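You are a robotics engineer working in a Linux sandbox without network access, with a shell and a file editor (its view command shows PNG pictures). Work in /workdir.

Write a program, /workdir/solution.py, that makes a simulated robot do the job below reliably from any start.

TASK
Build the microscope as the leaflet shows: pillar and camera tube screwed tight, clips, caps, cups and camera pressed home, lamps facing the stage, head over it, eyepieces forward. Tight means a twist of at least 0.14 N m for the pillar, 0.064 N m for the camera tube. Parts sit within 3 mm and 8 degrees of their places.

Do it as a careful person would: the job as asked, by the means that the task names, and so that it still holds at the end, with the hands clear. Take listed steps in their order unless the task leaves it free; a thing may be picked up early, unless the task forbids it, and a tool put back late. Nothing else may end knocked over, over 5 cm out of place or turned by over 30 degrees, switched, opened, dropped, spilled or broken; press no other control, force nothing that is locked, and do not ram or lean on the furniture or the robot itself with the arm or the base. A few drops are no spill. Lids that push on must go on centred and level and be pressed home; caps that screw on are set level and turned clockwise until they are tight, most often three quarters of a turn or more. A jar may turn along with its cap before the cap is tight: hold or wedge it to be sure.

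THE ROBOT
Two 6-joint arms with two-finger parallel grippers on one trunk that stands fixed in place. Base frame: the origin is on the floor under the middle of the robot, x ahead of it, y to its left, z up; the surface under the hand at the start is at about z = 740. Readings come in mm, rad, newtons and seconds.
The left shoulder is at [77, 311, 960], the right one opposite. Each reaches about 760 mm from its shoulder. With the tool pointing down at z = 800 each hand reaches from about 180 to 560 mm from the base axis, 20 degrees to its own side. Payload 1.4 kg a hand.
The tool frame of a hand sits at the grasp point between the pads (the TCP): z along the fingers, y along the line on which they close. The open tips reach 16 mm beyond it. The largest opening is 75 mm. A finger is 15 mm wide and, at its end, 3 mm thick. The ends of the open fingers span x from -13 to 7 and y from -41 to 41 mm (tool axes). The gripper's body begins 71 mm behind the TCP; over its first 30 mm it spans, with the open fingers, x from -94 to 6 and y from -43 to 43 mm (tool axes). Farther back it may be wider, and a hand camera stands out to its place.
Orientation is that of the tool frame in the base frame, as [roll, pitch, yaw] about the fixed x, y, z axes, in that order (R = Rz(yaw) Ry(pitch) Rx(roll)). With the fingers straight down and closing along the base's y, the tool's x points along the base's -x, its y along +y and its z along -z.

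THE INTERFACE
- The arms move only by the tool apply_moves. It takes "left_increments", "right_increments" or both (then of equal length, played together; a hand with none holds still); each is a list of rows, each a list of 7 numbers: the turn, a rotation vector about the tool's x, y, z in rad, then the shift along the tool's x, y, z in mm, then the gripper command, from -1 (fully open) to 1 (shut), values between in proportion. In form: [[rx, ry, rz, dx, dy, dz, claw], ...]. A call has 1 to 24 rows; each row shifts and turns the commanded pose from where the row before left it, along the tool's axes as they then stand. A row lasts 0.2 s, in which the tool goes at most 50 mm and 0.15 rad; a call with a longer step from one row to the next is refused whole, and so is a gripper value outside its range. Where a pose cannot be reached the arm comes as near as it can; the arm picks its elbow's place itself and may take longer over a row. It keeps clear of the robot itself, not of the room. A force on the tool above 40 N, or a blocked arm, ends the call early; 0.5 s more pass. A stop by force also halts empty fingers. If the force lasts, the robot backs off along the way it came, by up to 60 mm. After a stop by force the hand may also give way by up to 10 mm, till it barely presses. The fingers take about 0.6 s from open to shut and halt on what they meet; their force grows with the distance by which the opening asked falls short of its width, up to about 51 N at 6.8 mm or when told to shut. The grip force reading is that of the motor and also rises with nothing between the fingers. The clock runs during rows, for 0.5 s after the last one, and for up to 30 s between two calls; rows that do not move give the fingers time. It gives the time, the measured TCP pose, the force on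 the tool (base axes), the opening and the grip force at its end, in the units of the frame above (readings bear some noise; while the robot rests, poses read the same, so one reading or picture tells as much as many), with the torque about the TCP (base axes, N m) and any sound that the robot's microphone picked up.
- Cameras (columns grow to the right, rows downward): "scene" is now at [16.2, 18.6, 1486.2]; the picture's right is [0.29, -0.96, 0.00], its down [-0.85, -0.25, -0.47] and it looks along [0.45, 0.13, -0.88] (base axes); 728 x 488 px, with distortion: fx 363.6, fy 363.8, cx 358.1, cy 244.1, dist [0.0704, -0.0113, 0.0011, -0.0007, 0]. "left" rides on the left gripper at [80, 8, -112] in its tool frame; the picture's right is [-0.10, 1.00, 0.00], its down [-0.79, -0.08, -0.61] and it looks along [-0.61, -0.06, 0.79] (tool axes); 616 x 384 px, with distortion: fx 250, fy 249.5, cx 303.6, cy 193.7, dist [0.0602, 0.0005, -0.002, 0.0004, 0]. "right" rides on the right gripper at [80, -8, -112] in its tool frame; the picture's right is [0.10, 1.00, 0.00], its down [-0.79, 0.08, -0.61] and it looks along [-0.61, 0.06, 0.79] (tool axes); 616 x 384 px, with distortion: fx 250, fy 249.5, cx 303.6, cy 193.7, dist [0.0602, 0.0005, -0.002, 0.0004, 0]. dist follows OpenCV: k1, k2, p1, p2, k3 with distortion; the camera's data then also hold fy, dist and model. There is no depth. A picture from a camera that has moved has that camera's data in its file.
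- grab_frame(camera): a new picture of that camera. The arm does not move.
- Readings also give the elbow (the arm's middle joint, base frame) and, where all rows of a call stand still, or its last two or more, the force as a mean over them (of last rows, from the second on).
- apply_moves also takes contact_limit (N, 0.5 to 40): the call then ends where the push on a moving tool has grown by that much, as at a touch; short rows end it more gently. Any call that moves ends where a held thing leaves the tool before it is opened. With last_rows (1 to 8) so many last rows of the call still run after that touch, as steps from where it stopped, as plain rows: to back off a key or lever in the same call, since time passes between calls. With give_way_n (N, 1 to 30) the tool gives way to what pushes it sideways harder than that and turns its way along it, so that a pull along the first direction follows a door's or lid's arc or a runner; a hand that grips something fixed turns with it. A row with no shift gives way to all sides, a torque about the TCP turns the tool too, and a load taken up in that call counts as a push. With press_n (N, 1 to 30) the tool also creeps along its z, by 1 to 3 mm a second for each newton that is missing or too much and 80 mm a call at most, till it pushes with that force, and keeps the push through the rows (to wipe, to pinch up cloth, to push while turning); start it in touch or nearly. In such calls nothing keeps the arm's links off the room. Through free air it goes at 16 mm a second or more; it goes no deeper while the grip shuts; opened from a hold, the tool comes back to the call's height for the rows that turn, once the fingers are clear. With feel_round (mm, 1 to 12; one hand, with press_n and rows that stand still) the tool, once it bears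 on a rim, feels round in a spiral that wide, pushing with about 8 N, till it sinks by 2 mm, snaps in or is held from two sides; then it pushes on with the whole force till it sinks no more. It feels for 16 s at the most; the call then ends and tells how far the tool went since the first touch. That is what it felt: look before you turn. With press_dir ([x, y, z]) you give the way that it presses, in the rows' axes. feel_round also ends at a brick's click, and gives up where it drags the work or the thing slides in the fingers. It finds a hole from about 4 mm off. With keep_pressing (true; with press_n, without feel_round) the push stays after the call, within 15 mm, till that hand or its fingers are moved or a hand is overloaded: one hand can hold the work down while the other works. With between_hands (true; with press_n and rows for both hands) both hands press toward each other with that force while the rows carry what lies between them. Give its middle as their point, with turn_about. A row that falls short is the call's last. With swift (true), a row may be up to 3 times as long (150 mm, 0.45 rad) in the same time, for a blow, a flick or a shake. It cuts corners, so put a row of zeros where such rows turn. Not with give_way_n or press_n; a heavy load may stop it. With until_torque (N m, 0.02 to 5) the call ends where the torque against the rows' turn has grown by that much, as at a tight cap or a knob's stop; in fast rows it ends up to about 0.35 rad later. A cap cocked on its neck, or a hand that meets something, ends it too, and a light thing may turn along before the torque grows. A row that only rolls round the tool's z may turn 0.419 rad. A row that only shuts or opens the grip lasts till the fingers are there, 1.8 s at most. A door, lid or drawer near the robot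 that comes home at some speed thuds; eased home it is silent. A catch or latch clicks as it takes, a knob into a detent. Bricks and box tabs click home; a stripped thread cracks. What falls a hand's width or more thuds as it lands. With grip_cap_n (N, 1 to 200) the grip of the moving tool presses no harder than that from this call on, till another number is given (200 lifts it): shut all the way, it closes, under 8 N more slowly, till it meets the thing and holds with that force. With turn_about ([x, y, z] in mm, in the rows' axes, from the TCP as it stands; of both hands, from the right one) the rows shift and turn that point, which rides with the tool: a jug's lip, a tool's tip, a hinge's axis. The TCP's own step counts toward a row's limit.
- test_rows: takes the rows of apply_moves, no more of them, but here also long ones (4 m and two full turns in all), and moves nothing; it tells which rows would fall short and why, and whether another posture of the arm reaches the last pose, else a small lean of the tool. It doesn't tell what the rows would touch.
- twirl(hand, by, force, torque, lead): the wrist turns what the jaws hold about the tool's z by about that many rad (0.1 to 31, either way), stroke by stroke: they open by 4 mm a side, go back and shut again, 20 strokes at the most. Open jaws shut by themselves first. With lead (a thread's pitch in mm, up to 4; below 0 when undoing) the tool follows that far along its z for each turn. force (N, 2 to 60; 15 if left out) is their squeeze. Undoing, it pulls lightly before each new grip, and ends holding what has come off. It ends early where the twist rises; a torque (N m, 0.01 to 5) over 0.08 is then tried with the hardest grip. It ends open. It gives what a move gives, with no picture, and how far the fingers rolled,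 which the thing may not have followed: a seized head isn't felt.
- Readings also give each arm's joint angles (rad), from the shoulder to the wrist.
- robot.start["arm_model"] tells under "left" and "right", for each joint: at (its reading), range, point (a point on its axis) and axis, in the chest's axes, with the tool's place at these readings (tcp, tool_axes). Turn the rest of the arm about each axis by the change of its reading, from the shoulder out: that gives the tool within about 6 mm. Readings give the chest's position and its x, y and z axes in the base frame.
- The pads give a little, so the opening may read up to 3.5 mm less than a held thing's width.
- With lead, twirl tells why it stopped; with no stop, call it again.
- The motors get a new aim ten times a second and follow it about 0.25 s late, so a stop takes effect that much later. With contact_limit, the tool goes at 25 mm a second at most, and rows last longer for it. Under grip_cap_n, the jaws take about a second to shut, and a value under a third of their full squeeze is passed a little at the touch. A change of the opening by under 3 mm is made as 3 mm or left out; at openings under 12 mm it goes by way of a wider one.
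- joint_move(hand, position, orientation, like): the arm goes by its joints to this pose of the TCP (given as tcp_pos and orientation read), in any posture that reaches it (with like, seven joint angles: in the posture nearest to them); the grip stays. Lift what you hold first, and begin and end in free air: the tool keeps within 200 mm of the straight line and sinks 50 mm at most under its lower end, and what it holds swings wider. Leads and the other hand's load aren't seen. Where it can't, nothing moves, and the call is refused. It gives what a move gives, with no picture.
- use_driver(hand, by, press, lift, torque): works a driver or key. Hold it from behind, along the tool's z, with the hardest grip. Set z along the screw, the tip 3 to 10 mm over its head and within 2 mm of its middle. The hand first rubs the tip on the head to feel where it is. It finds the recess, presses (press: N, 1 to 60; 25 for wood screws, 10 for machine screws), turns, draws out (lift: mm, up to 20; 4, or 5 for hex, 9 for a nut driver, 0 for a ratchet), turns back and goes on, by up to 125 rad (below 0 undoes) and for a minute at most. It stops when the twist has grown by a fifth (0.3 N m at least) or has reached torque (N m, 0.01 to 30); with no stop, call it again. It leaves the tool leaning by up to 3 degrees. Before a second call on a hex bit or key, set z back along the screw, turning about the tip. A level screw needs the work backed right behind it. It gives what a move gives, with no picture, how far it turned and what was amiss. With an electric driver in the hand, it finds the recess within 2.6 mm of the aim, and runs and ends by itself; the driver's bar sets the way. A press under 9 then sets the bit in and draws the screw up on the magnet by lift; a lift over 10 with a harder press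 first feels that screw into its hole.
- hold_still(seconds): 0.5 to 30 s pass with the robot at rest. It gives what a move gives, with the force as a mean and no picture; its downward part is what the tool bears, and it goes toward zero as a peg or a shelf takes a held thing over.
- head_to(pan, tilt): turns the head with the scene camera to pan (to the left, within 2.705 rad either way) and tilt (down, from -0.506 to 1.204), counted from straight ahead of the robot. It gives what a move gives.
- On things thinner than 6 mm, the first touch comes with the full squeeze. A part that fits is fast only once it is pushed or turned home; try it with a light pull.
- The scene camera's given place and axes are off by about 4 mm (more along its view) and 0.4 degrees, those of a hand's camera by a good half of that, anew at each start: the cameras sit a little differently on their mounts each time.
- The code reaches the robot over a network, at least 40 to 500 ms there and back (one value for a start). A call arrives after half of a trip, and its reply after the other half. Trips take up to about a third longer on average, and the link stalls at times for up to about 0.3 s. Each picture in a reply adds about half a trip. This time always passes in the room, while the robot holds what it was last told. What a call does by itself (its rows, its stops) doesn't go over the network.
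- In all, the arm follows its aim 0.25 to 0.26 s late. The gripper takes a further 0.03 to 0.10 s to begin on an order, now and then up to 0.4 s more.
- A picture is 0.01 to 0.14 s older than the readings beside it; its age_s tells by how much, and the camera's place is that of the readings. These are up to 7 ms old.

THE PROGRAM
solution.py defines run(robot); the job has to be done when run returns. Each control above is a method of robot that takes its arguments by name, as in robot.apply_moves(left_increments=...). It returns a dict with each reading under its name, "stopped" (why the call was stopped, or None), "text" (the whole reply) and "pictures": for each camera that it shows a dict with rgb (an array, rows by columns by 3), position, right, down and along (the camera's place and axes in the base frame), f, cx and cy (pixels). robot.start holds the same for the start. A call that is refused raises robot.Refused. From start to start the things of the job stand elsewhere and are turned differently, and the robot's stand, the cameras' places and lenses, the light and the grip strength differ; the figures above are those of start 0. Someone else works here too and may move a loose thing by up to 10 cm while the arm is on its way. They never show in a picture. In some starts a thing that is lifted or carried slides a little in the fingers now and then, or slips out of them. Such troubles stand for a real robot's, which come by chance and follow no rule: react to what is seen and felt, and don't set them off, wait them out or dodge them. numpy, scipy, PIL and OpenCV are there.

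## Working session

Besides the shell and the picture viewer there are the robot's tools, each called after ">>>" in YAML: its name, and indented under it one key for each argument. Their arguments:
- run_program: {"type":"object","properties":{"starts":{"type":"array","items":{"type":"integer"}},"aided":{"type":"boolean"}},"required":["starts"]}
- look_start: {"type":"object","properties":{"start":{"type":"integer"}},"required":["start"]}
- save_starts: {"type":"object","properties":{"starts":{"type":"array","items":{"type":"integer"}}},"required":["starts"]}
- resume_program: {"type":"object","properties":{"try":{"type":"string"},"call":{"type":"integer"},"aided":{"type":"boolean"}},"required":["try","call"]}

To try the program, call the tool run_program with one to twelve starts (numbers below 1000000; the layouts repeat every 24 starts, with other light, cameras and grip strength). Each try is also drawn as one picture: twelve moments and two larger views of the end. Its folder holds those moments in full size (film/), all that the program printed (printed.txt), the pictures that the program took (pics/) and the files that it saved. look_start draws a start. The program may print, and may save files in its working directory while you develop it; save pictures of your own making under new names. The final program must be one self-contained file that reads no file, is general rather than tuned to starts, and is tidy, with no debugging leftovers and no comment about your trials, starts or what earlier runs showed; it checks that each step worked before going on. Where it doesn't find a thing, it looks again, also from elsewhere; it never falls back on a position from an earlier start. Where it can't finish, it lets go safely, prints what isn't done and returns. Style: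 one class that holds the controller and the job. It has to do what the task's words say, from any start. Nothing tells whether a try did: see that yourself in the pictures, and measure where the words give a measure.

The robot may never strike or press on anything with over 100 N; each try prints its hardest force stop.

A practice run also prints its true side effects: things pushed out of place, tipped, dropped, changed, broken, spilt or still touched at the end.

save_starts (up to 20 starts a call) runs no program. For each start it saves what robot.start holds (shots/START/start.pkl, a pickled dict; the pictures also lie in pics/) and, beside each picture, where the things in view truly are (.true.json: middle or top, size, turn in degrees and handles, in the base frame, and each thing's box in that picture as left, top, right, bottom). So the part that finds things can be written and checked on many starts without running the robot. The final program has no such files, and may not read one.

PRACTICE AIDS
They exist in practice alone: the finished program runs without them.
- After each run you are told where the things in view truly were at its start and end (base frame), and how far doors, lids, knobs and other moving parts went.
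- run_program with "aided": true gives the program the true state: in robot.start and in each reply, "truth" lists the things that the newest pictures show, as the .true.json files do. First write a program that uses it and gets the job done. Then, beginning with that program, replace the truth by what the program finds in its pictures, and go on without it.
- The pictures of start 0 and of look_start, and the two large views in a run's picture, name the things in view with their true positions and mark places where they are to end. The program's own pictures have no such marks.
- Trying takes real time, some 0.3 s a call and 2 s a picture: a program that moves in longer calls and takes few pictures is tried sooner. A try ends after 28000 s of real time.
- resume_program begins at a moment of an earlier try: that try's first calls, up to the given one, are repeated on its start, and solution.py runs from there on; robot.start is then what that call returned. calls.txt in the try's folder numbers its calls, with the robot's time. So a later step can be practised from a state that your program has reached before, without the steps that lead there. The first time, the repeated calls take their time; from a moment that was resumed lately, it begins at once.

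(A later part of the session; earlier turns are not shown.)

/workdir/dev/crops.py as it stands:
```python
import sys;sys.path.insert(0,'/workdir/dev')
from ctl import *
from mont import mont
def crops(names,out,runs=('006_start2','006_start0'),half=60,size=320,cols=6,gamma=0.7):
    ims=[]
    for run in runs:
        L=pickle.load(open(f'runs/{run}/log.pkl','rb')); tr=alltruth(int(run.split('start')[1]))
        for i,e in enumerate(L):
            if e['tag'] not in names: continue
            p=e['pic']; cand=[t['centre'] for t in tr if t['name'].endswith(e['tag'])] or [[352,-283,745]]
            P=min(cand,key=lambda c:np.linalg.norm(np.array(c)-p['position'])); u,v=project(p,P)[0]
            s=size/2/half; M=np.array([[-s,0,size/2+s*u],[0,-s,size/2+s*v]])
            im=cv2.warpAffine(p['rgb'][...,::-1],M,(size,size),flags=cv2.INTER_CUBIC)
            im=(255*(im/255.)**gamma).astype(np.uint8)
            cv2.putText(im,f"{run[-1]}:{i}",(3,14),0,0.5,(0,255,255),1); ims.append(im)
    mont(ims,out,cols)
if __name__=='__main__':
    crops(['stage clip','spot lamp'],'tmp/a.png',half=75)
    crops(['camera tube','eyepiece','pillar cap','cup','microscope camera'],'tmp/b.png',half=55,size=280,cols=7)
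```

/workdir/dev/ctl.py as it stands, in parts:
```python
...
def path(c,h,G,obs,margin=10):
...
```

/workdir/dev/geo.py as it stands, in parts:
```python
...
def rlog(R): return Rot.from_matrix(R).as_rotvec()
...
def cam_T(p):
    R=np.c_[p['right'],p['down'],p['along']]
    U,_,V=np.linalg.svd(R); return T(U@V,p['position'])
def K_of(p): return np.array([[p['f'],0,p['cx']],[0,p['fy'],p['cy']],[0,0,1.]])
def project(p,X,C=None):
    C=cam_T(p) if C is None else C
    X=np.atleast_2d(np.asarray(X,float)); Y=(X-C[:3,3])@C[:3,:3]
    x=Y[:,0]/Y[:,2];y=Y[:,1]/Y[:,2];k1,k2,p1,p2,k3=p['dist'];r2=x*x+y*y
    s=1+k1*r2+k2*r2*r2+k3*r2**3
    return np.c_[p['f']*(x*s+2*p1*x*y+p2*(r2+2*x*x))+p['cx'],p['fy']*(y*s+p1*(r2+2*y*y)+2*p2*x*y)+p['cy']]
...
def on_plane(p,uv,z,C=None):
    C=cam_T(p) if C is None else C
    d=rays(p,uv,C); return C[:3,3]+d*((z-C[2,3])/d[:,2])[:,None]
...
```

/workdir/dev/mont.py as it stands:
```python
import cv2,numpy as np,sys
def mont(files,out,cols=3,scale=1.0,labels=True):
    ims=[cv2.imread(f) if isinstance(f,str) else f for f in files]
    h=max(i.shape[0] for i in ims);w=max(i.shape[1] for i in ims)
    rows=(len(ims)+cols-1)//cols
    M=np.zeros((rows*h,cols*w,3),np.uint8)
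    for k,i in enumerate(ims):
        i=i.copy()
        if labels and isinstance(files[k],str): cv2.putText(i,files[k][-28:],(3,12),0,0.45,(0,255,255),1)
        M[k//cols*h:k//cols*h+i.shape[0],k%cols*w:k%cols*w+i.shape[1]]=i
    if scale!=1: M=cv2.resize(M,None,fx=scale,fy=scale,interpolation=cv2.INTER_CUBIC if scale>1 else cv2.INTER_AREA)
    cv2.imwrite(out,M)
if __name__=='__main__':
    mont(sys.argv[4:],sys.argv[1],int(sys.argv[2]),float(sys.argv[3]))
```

View /workdir/tmp/a.png

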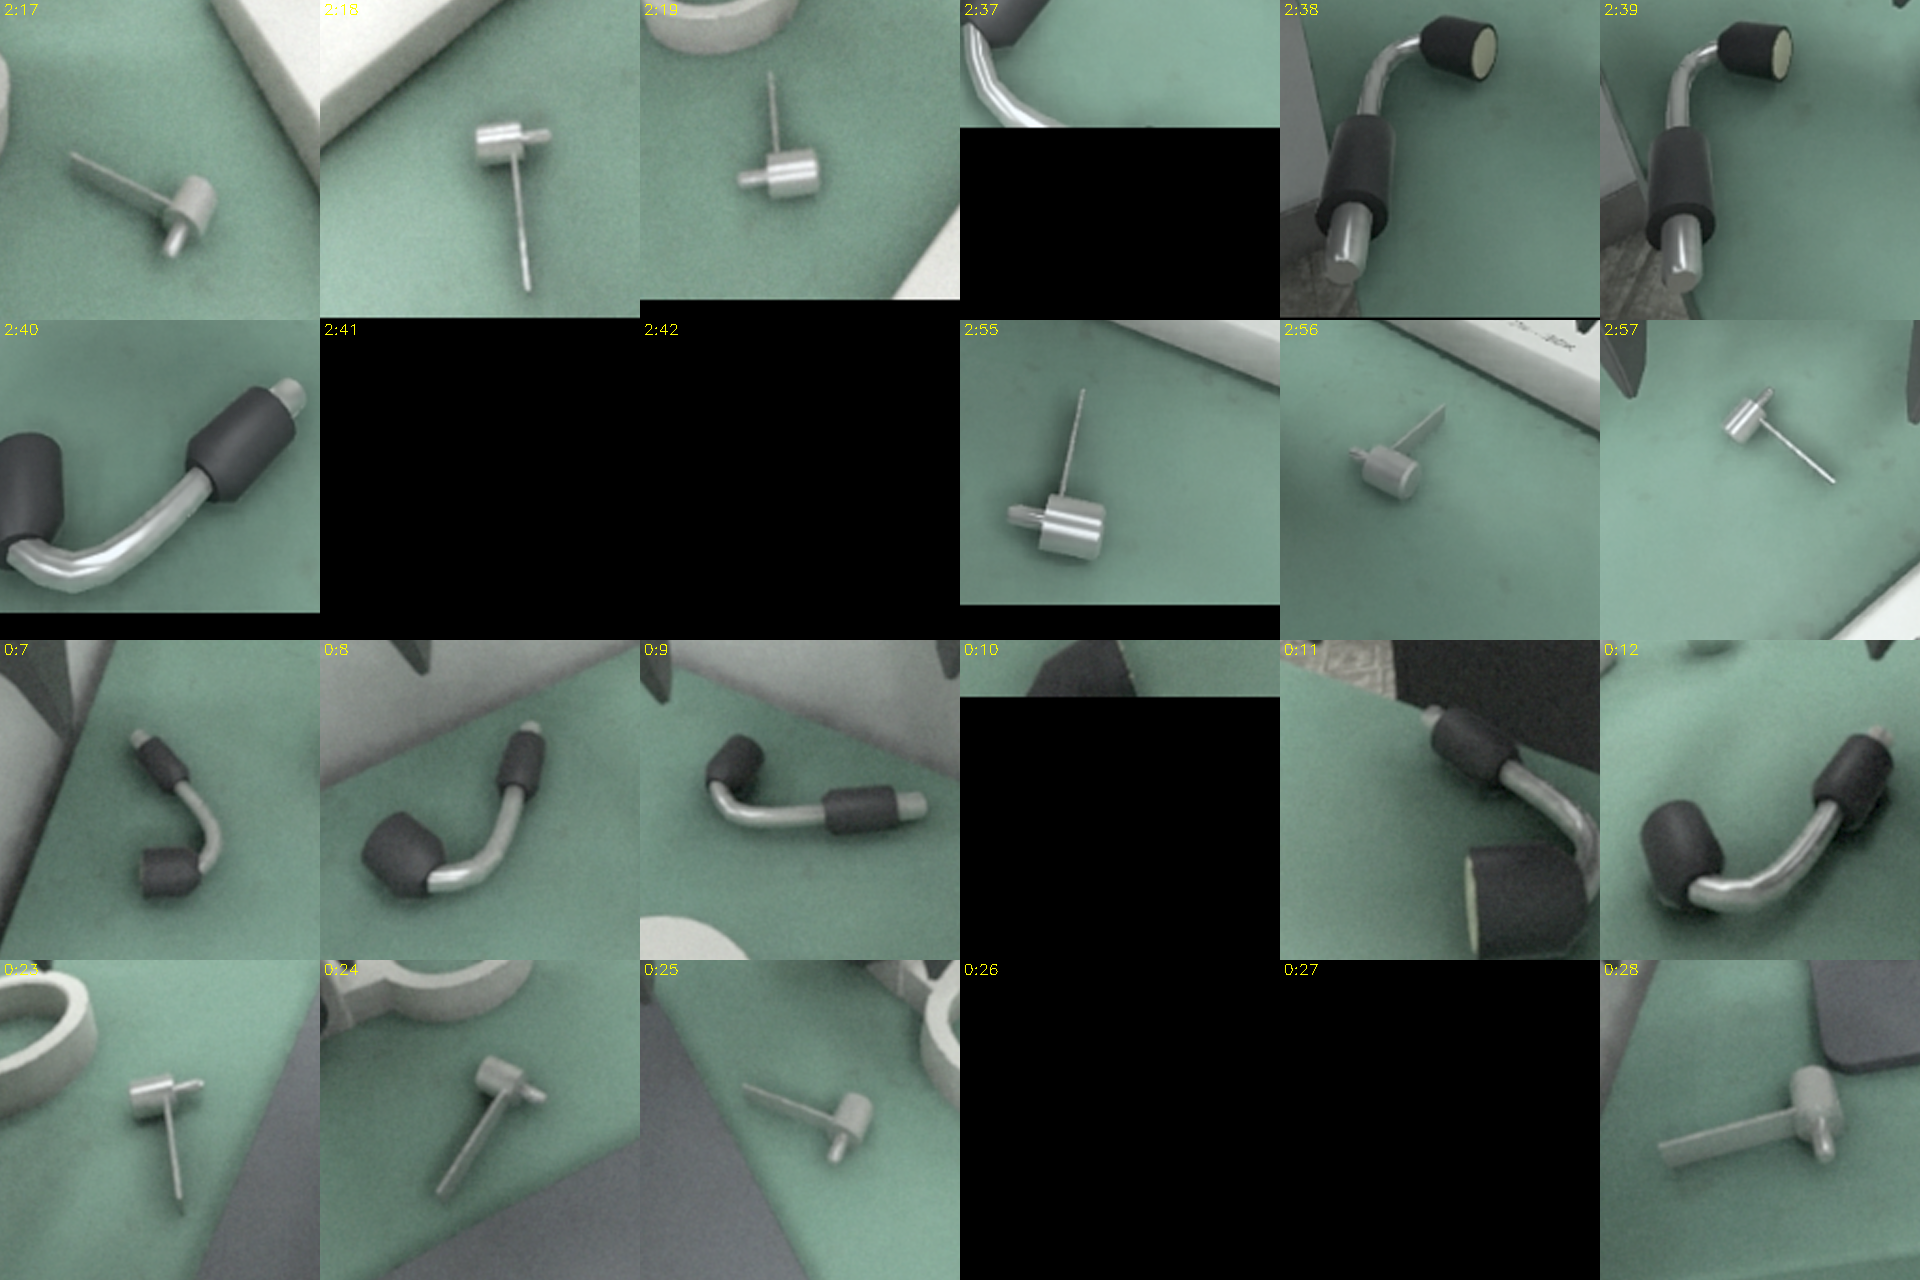

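View /workdir/tmp/b.png

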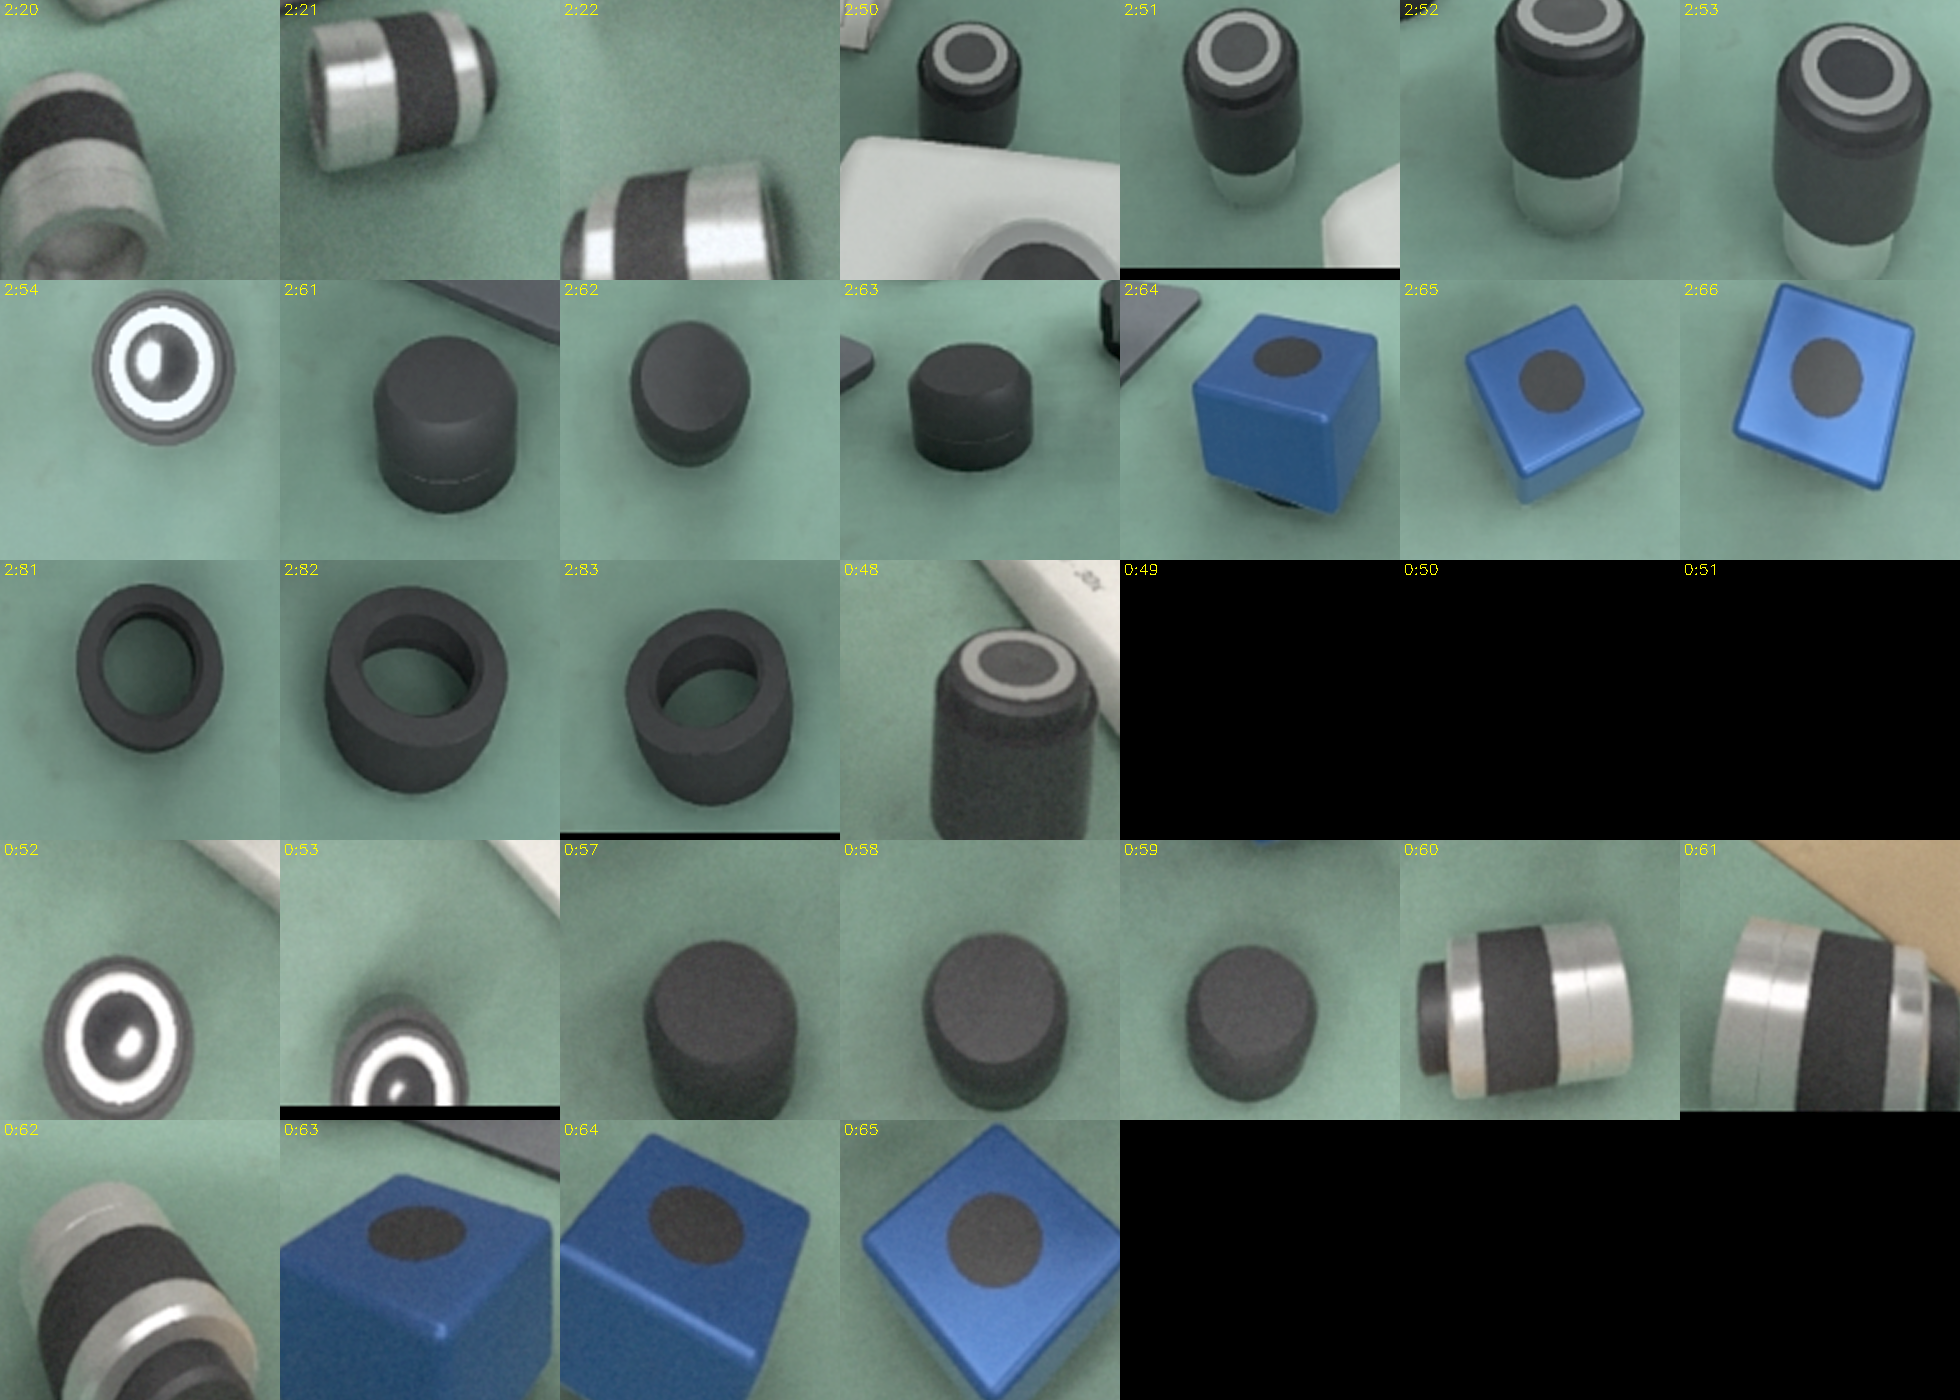

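```bash
cd /workdir; python3 - <<'E'
import sys;sys.path.insert(0,'dev')
from crops import *
crops(['microscope head','focus arm'],'tmp/a.png',half=140,size=330,cols=6,gamma=0.8)
crops(['blue filter','stage plate','spacer sleeve','pillar'],'tmp/b.png',half=110,size=300,cols=6,runs=('006_start2',))
L=pickle.load(open('runs/006_start2/log.pkl','rb'))
mont([e['pic']['rgb'][::-1,::-1,::-1] for e in L if e['tag']=='base'][14:20],'tmp/c.png',3)
E
```

```text
(no output)
```

View /workdir/tmp/a.png

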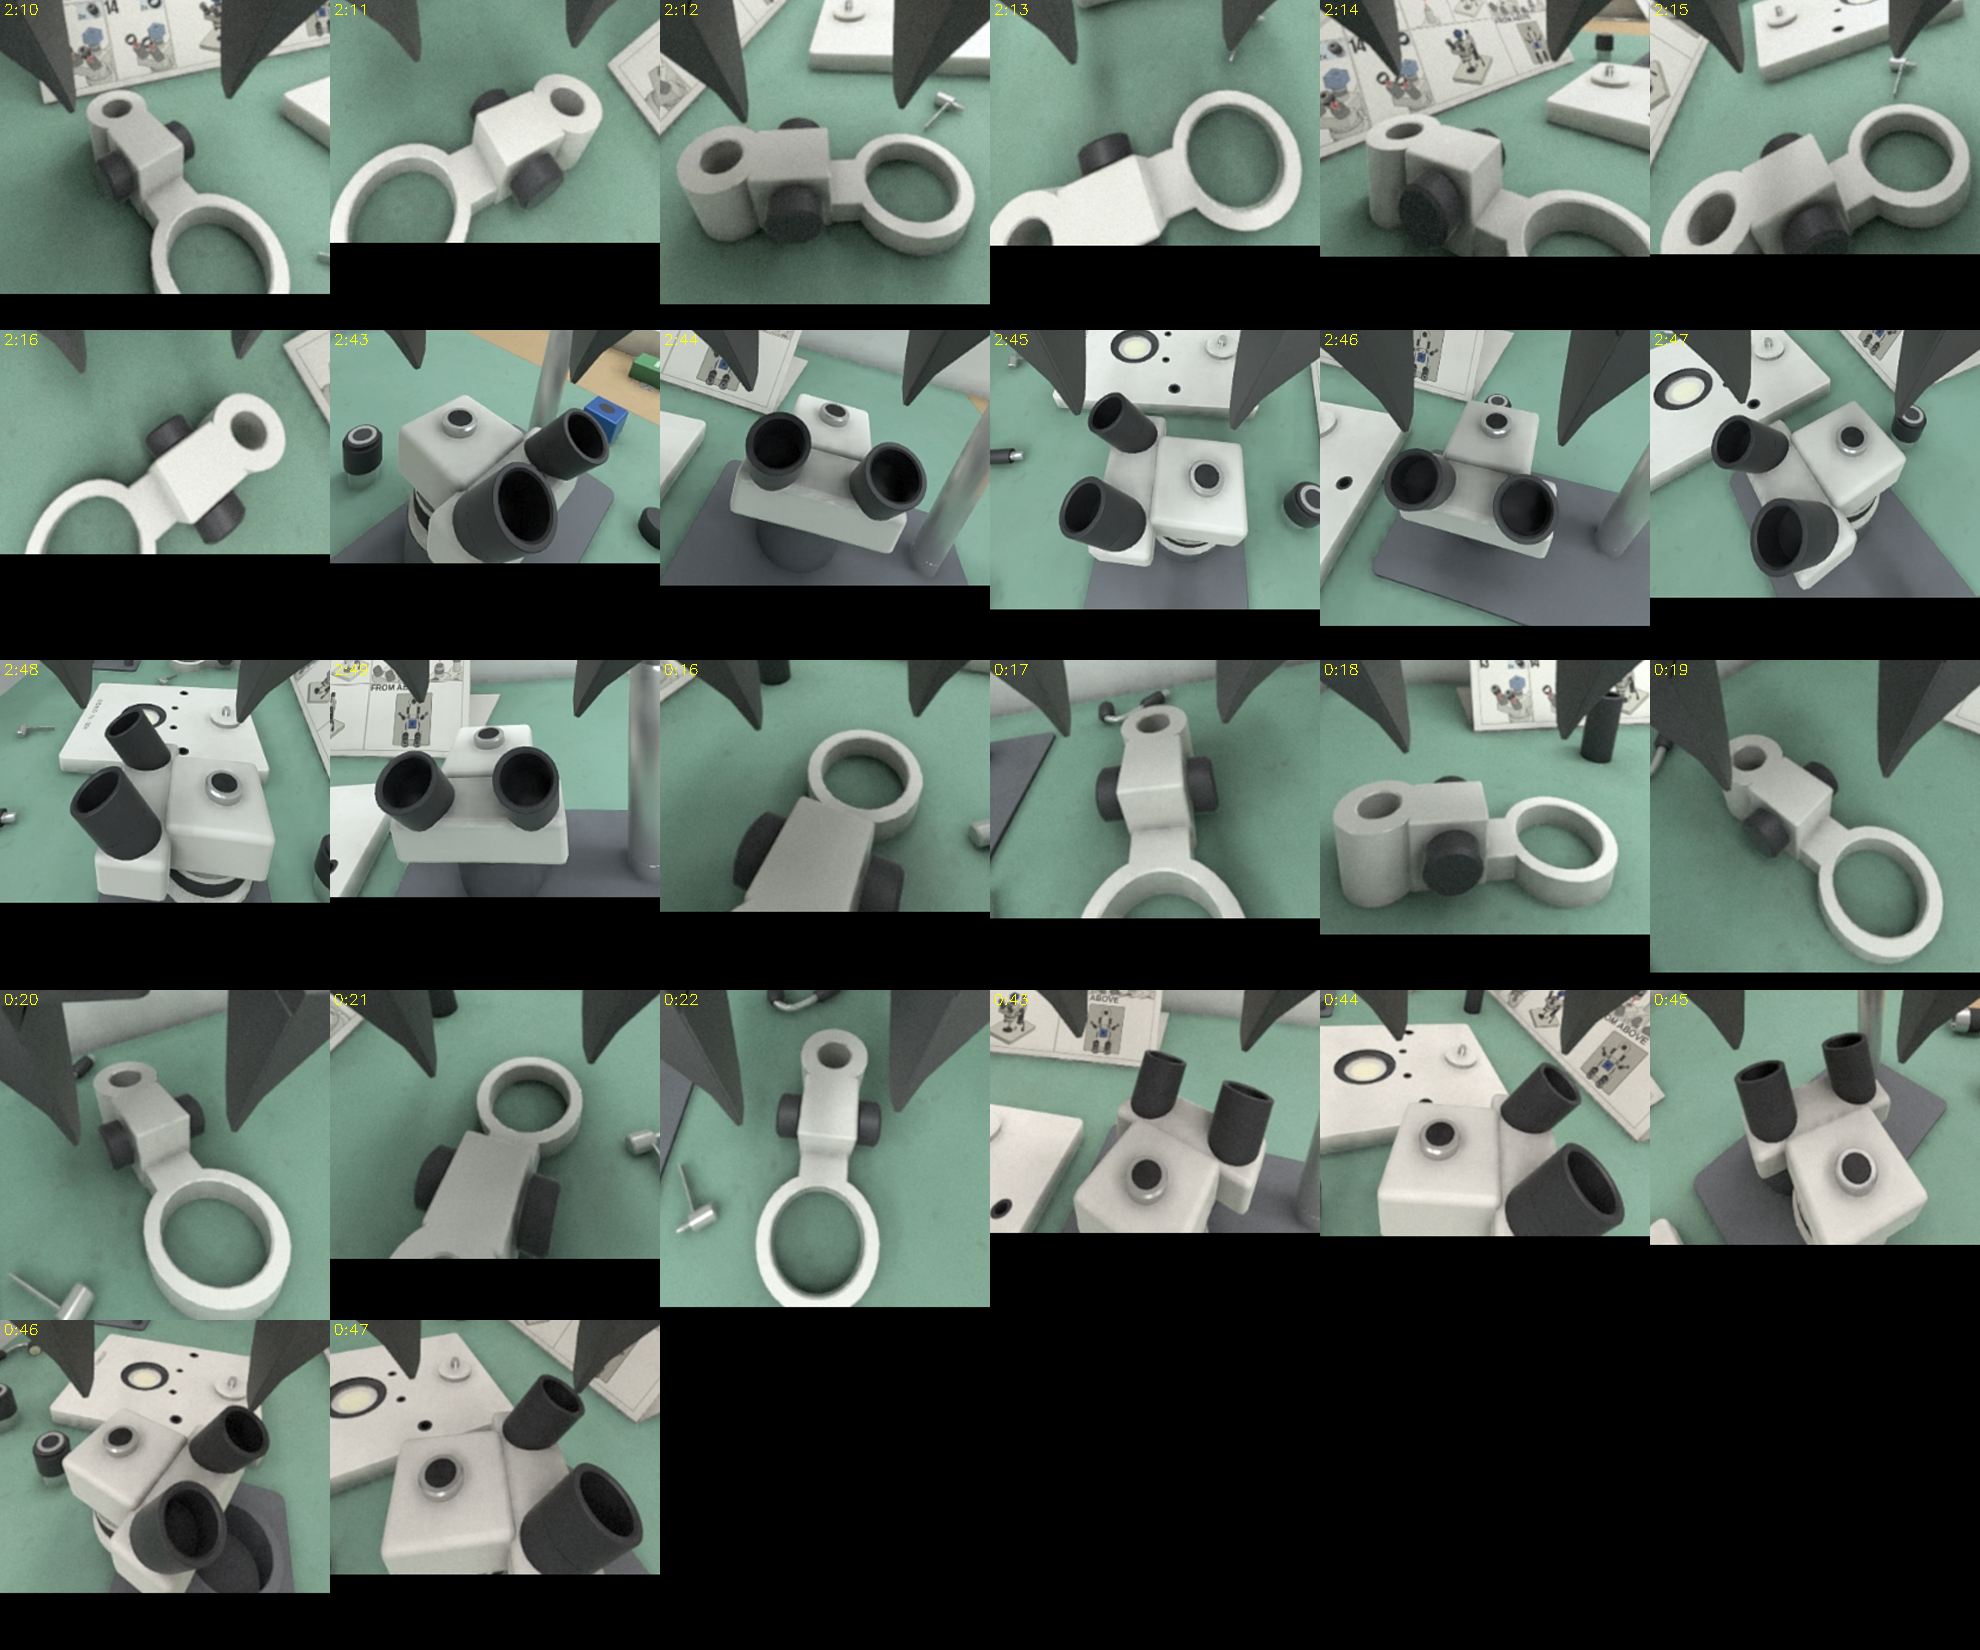

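View /workdir/tmp/b.png

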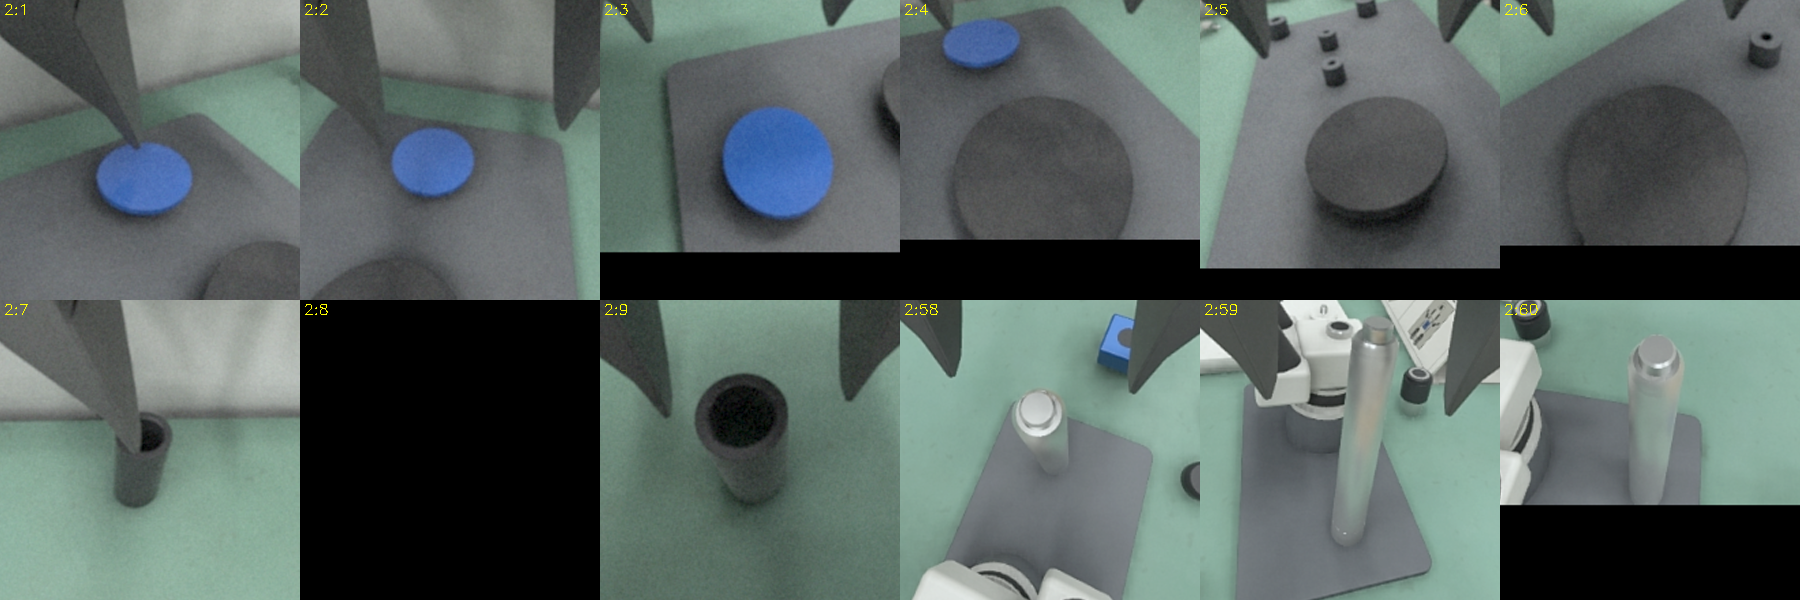

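View /workdir/tmp/c.png

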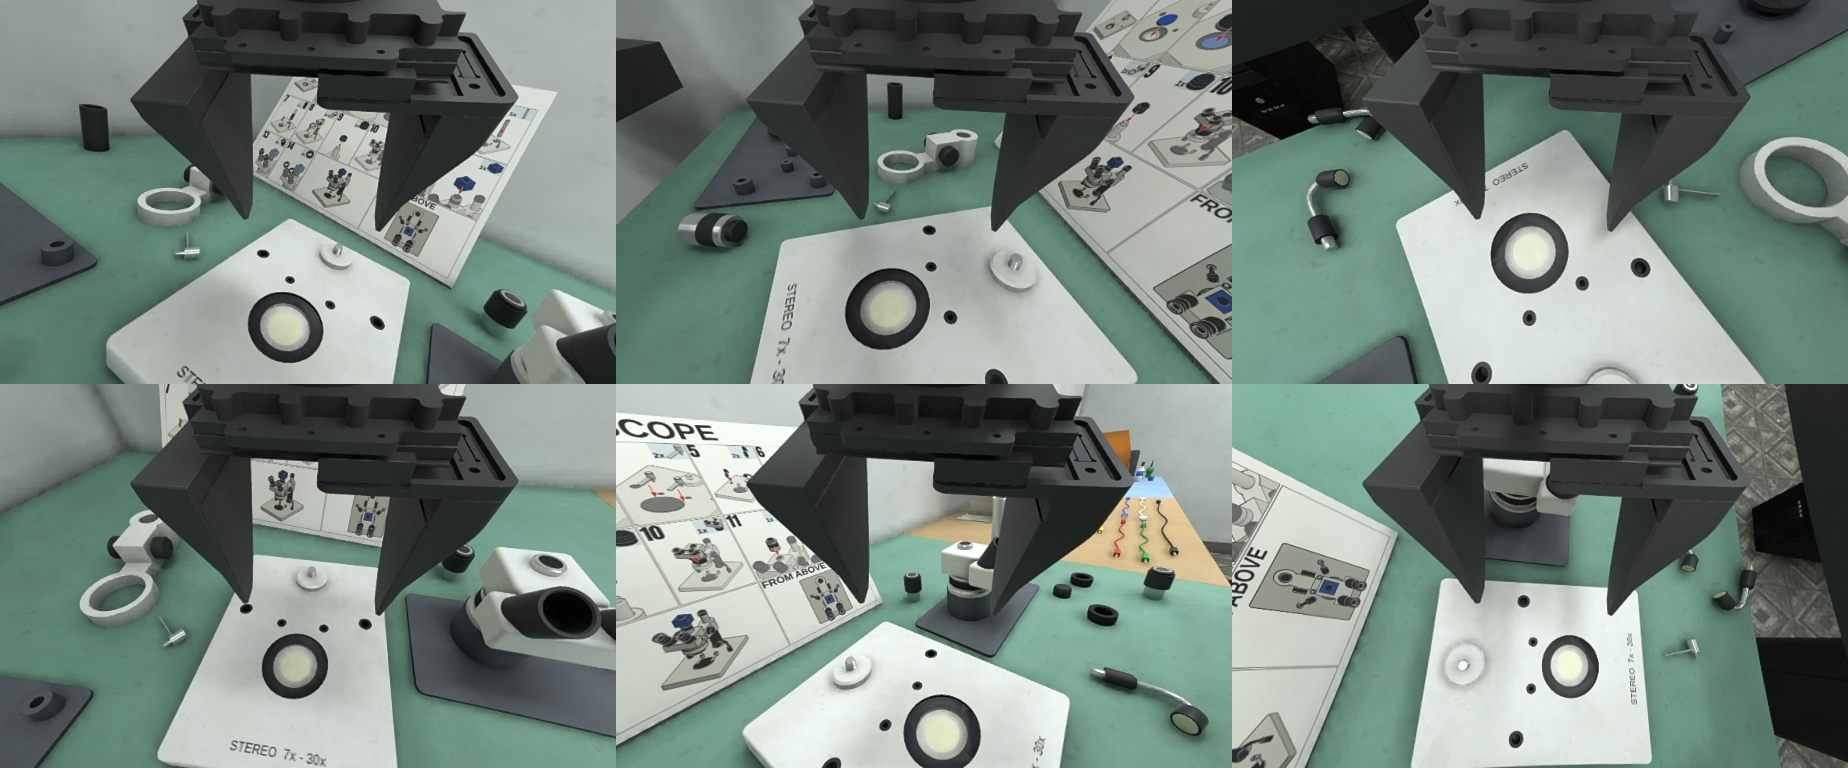

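```bash
cd /workdir; python3 - <<'E'
import sys;sys.path.insert(0,'dev')
from crops import *
from scipy.optimize import least_squares
np.set_printoptions(precision=2,suppress=True,linewidth=200)
L=pickle.load(open('runs/006_start2/log.pkl','rb'))
B=[e for e in L if e['tag']=='base']
p=B[19]['pic']
# top corners, picked in the upside-down montage
uv=np.array([(615-(x-1232),383-(y-384)) for x,y in [(1441,578),(1638,586)]])
im=p['rgb'][...,::-1]
cv2.imwrite('tmp/a.png',cv2.resize(im[::-1,::-1][170:384,160:440],None,fx=5,fy=5,interpolation=cv2.INTER_CUBIC))
ims=[]
for k in (14,15,17,18):
    q=B[k]['pic']; ims.append(cv2.resize(q['rgb'][::-1,::-1,::-1][170:384,150:450],None,fx=3,fy=3,interpolation=cv2.INTER_CUBIC))
mont(ims,'tmp/b.png',2)
E
```

```text
(no output)
```

View /workdir/tmp/a.png

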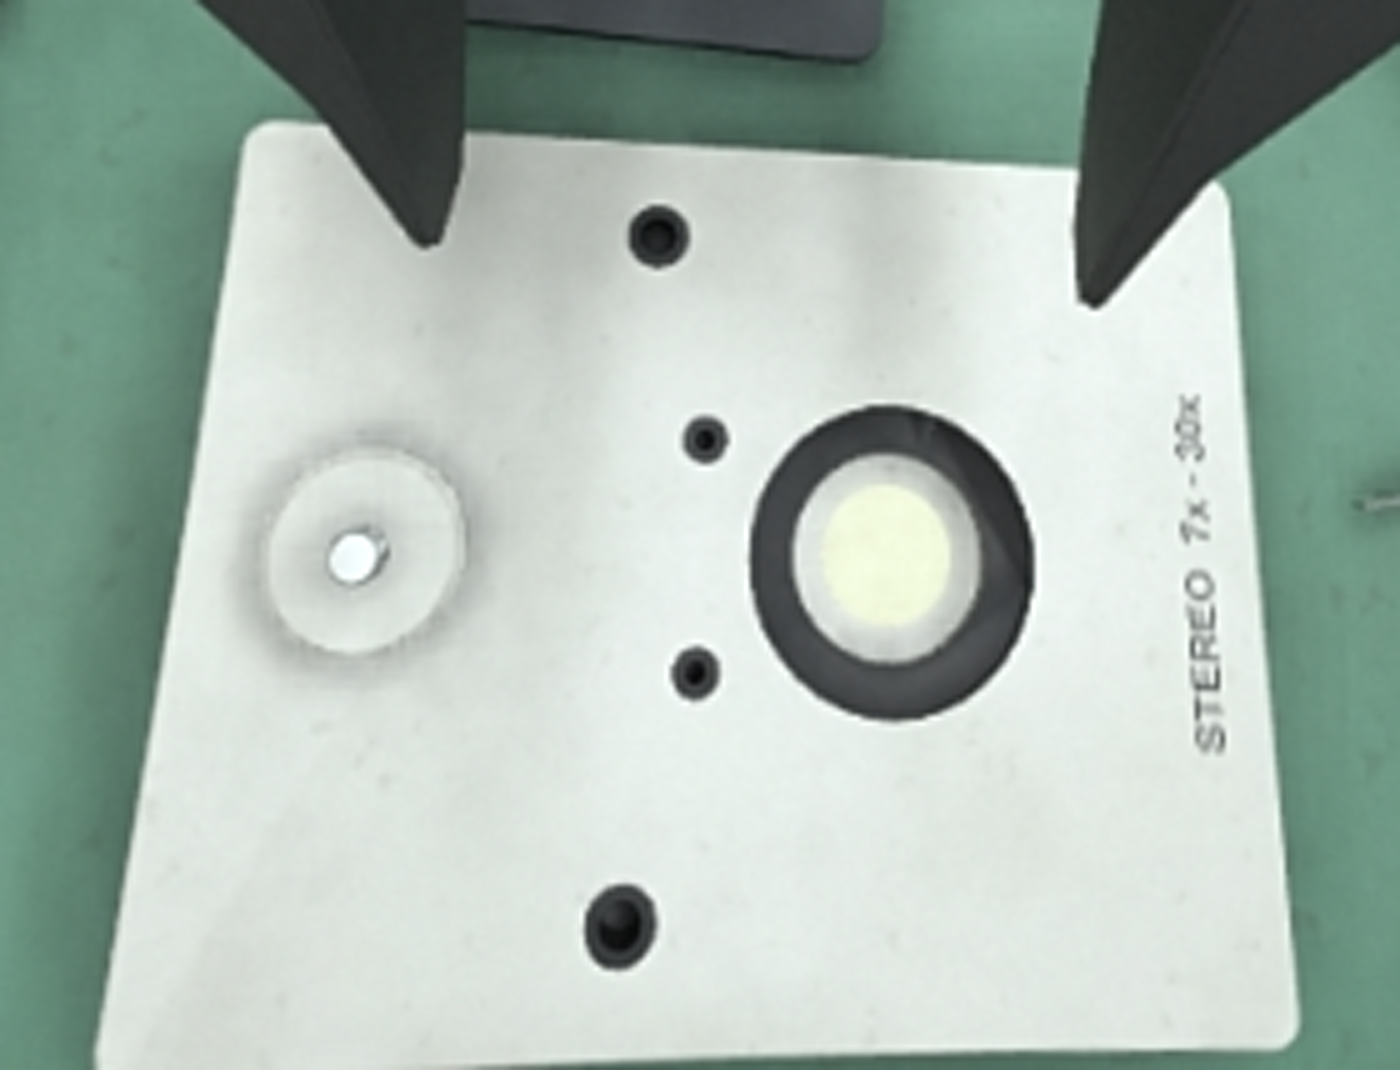

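View /workdir/tmp/b.png

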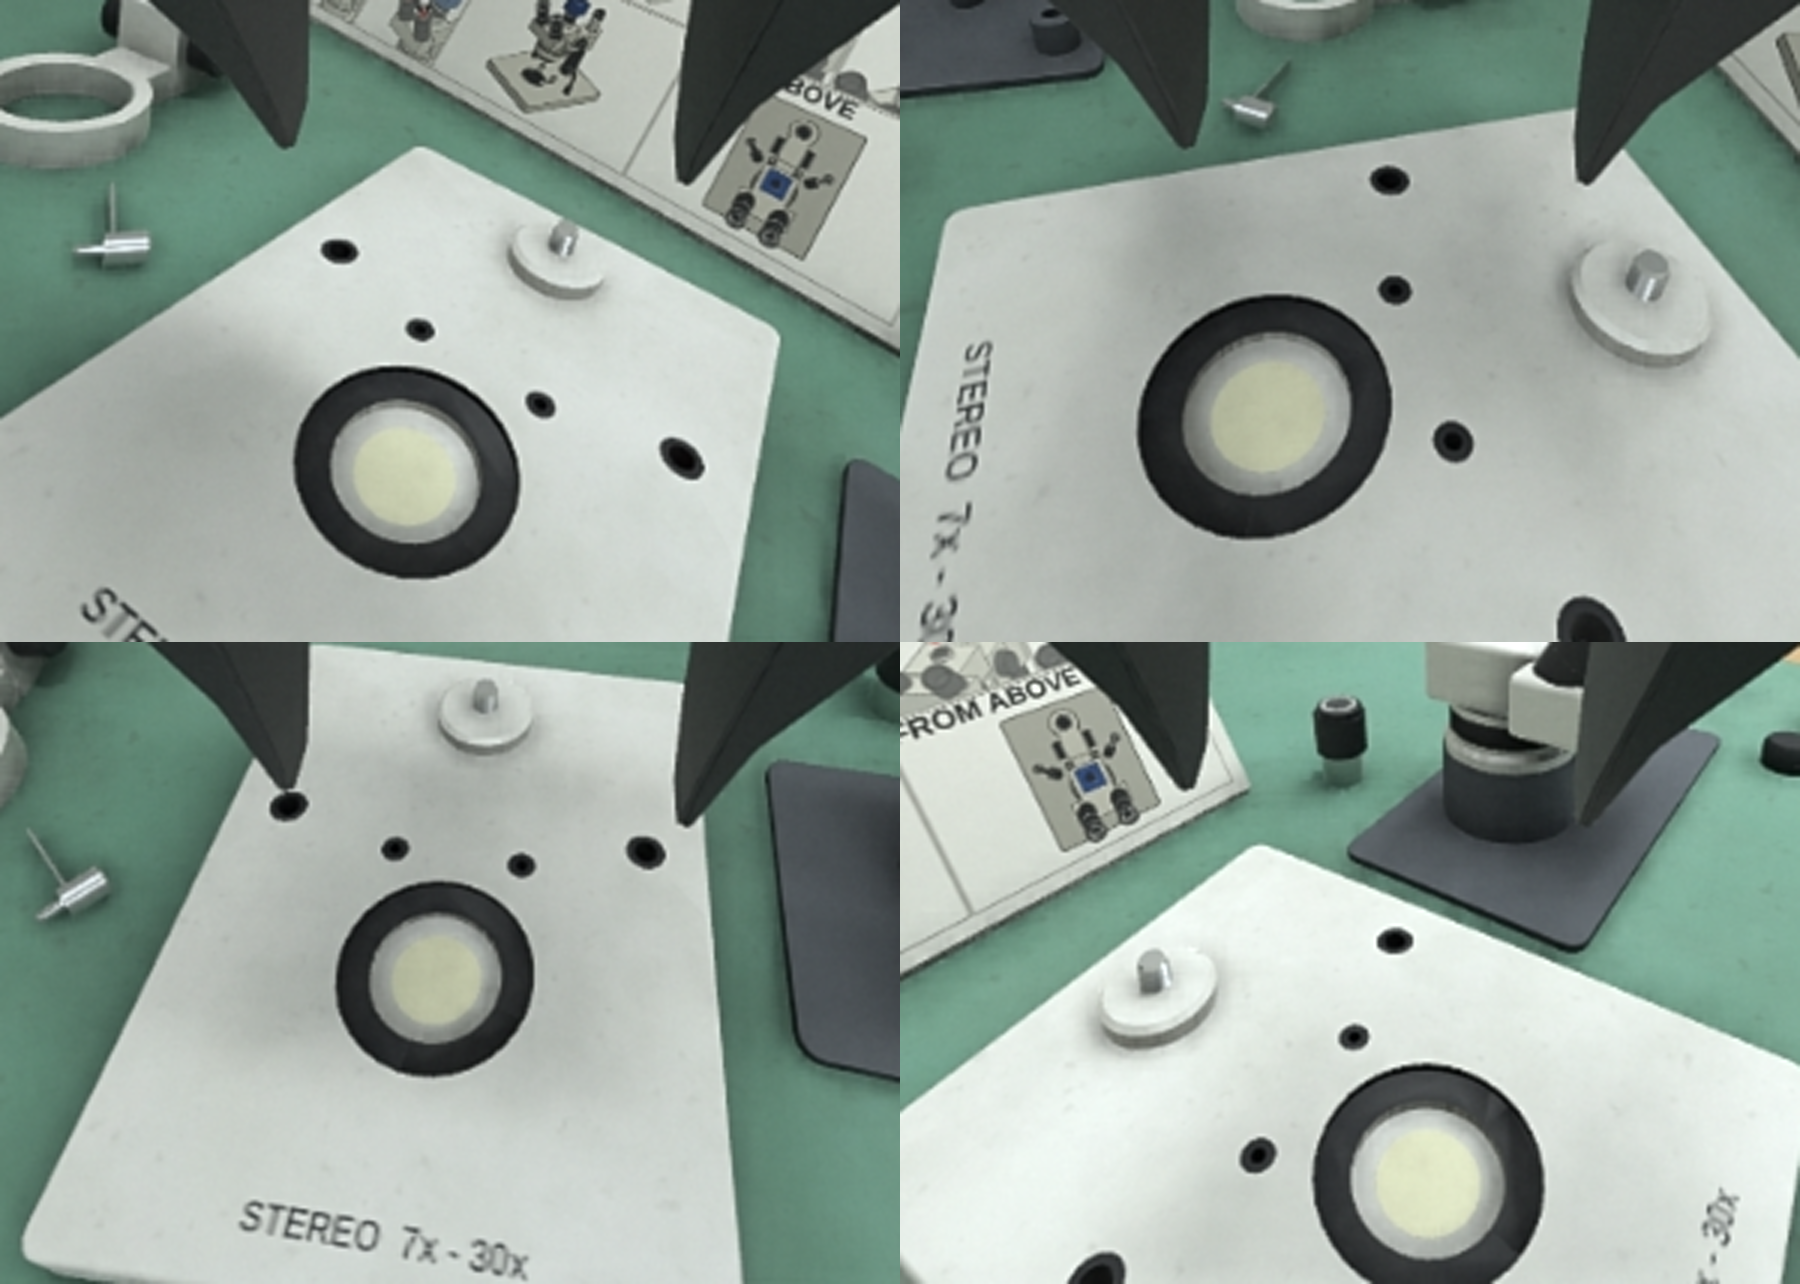

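```bash
cd /workdir; python3 - <<'E'
import sys;sys.path.insert(0,'dev')
from crops import *
np.set_printoptions(precision=2,suppress=True,linewidth=200)
L=pickle.load(open('runs/006_start2/log.pkl','rb'))
B=[e for e in L if e['tag']=='base']
p=B[19]['pic']
def px(a): a=(np.array(a,float)+0.5)/5-0.5; return np.c_[615-(a[:,0]+160),383-(a[:,1]+170)]
uv=px([(247,120),(1224,175),(1303,1048),(93,1075)])
X=np.array([[85,110,0],[85,-110,0],[-85,-110,0],[-85,110,0.]])
ok,r,t=cv2.solvePnP(X,uv,K_of(p),p['dist'],flags=cv2.SOLVEPNP_IPPE)
C=inv(T(rv(r.ravel()),t.ravel())); print(C, project(p,X,C)-uv)
print(on_plane(p,px([(659,236),(620,926),(705,439),(695,673),(892,562),(750,562),(1035,562),(892,404),(892,720),(629,236),(689,236),(682,439),(728,439)]),0,C))
print(on_plane(p,px([(886,557),(793,557),(980,557),(822,555),(950,555)]),-4,C))
print(on_plane(p,px([(363,555),(267,555),(460,555)]),5,C),on_plane(p,px([(352,557),(328,557),(376,557)]),15,C))
W=T(Rz(np.radians(-88)),[466,-17,766])@C
print(W[:3,3]-cam_T(p)[:3,3],np.degrees(rlog(W[:3,:3]@cam_T(p)[:3,:3].T)))
E
```

```text
[[ -0.03   0.96   0.27  18.61]
 [  1.     0.05  -0.07  17.97]
 [ -0.08   0.27  -0.96 275.77]
 [  0.     0.     0.     1.  ]] [[-0.07 -1.13]
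 [ 0.3   1.1 ]
 [-0.45 -1.7 ]
 [ 0.05  1.76]]
[[ 63.93  19.28   0.  ]
 [-66.16  19.7    0.  ]
 [ 21.15   7.38   0.  ]
 [-23.56   7.54   0.  ]
 [ -2.13 -32.49   0.  ]
 [ -2.81  -2.89   0.  ]
 [ -1.3  -62.71   0.  ]
 [ 29.54 -32.68   0.  ]
 [-31.37 -32.28   0.  ]
 [ 63.68  25.87   0.  ]
 [ 64.19  12.66   0.  ]
 [ 21.03  12.24   0.  ]
 [ 21.28   2.51   0.  ]]
[[ -1.49 -31.95  -4.  ]
 [ -1.96 -12.22  -4.  ]
 [ -0.95 -52.08  -4.  ]
 [ -1.43 -18.35  -4.  ]
 [ -0.74 -45.64  -4.  ]]
[[-2.19 74.05  5.  ]
 [-2.3  92.24  5.  ]
 [-2.02 55.32  5.  ]] [[-1.79 73.95 15.  ]
 [-1.82 78.36 15.  ]
 [-1.76 69.53 15.  ]]
[-13.9    1.43   6.97] [-1.51 -1.12  0.38]
```

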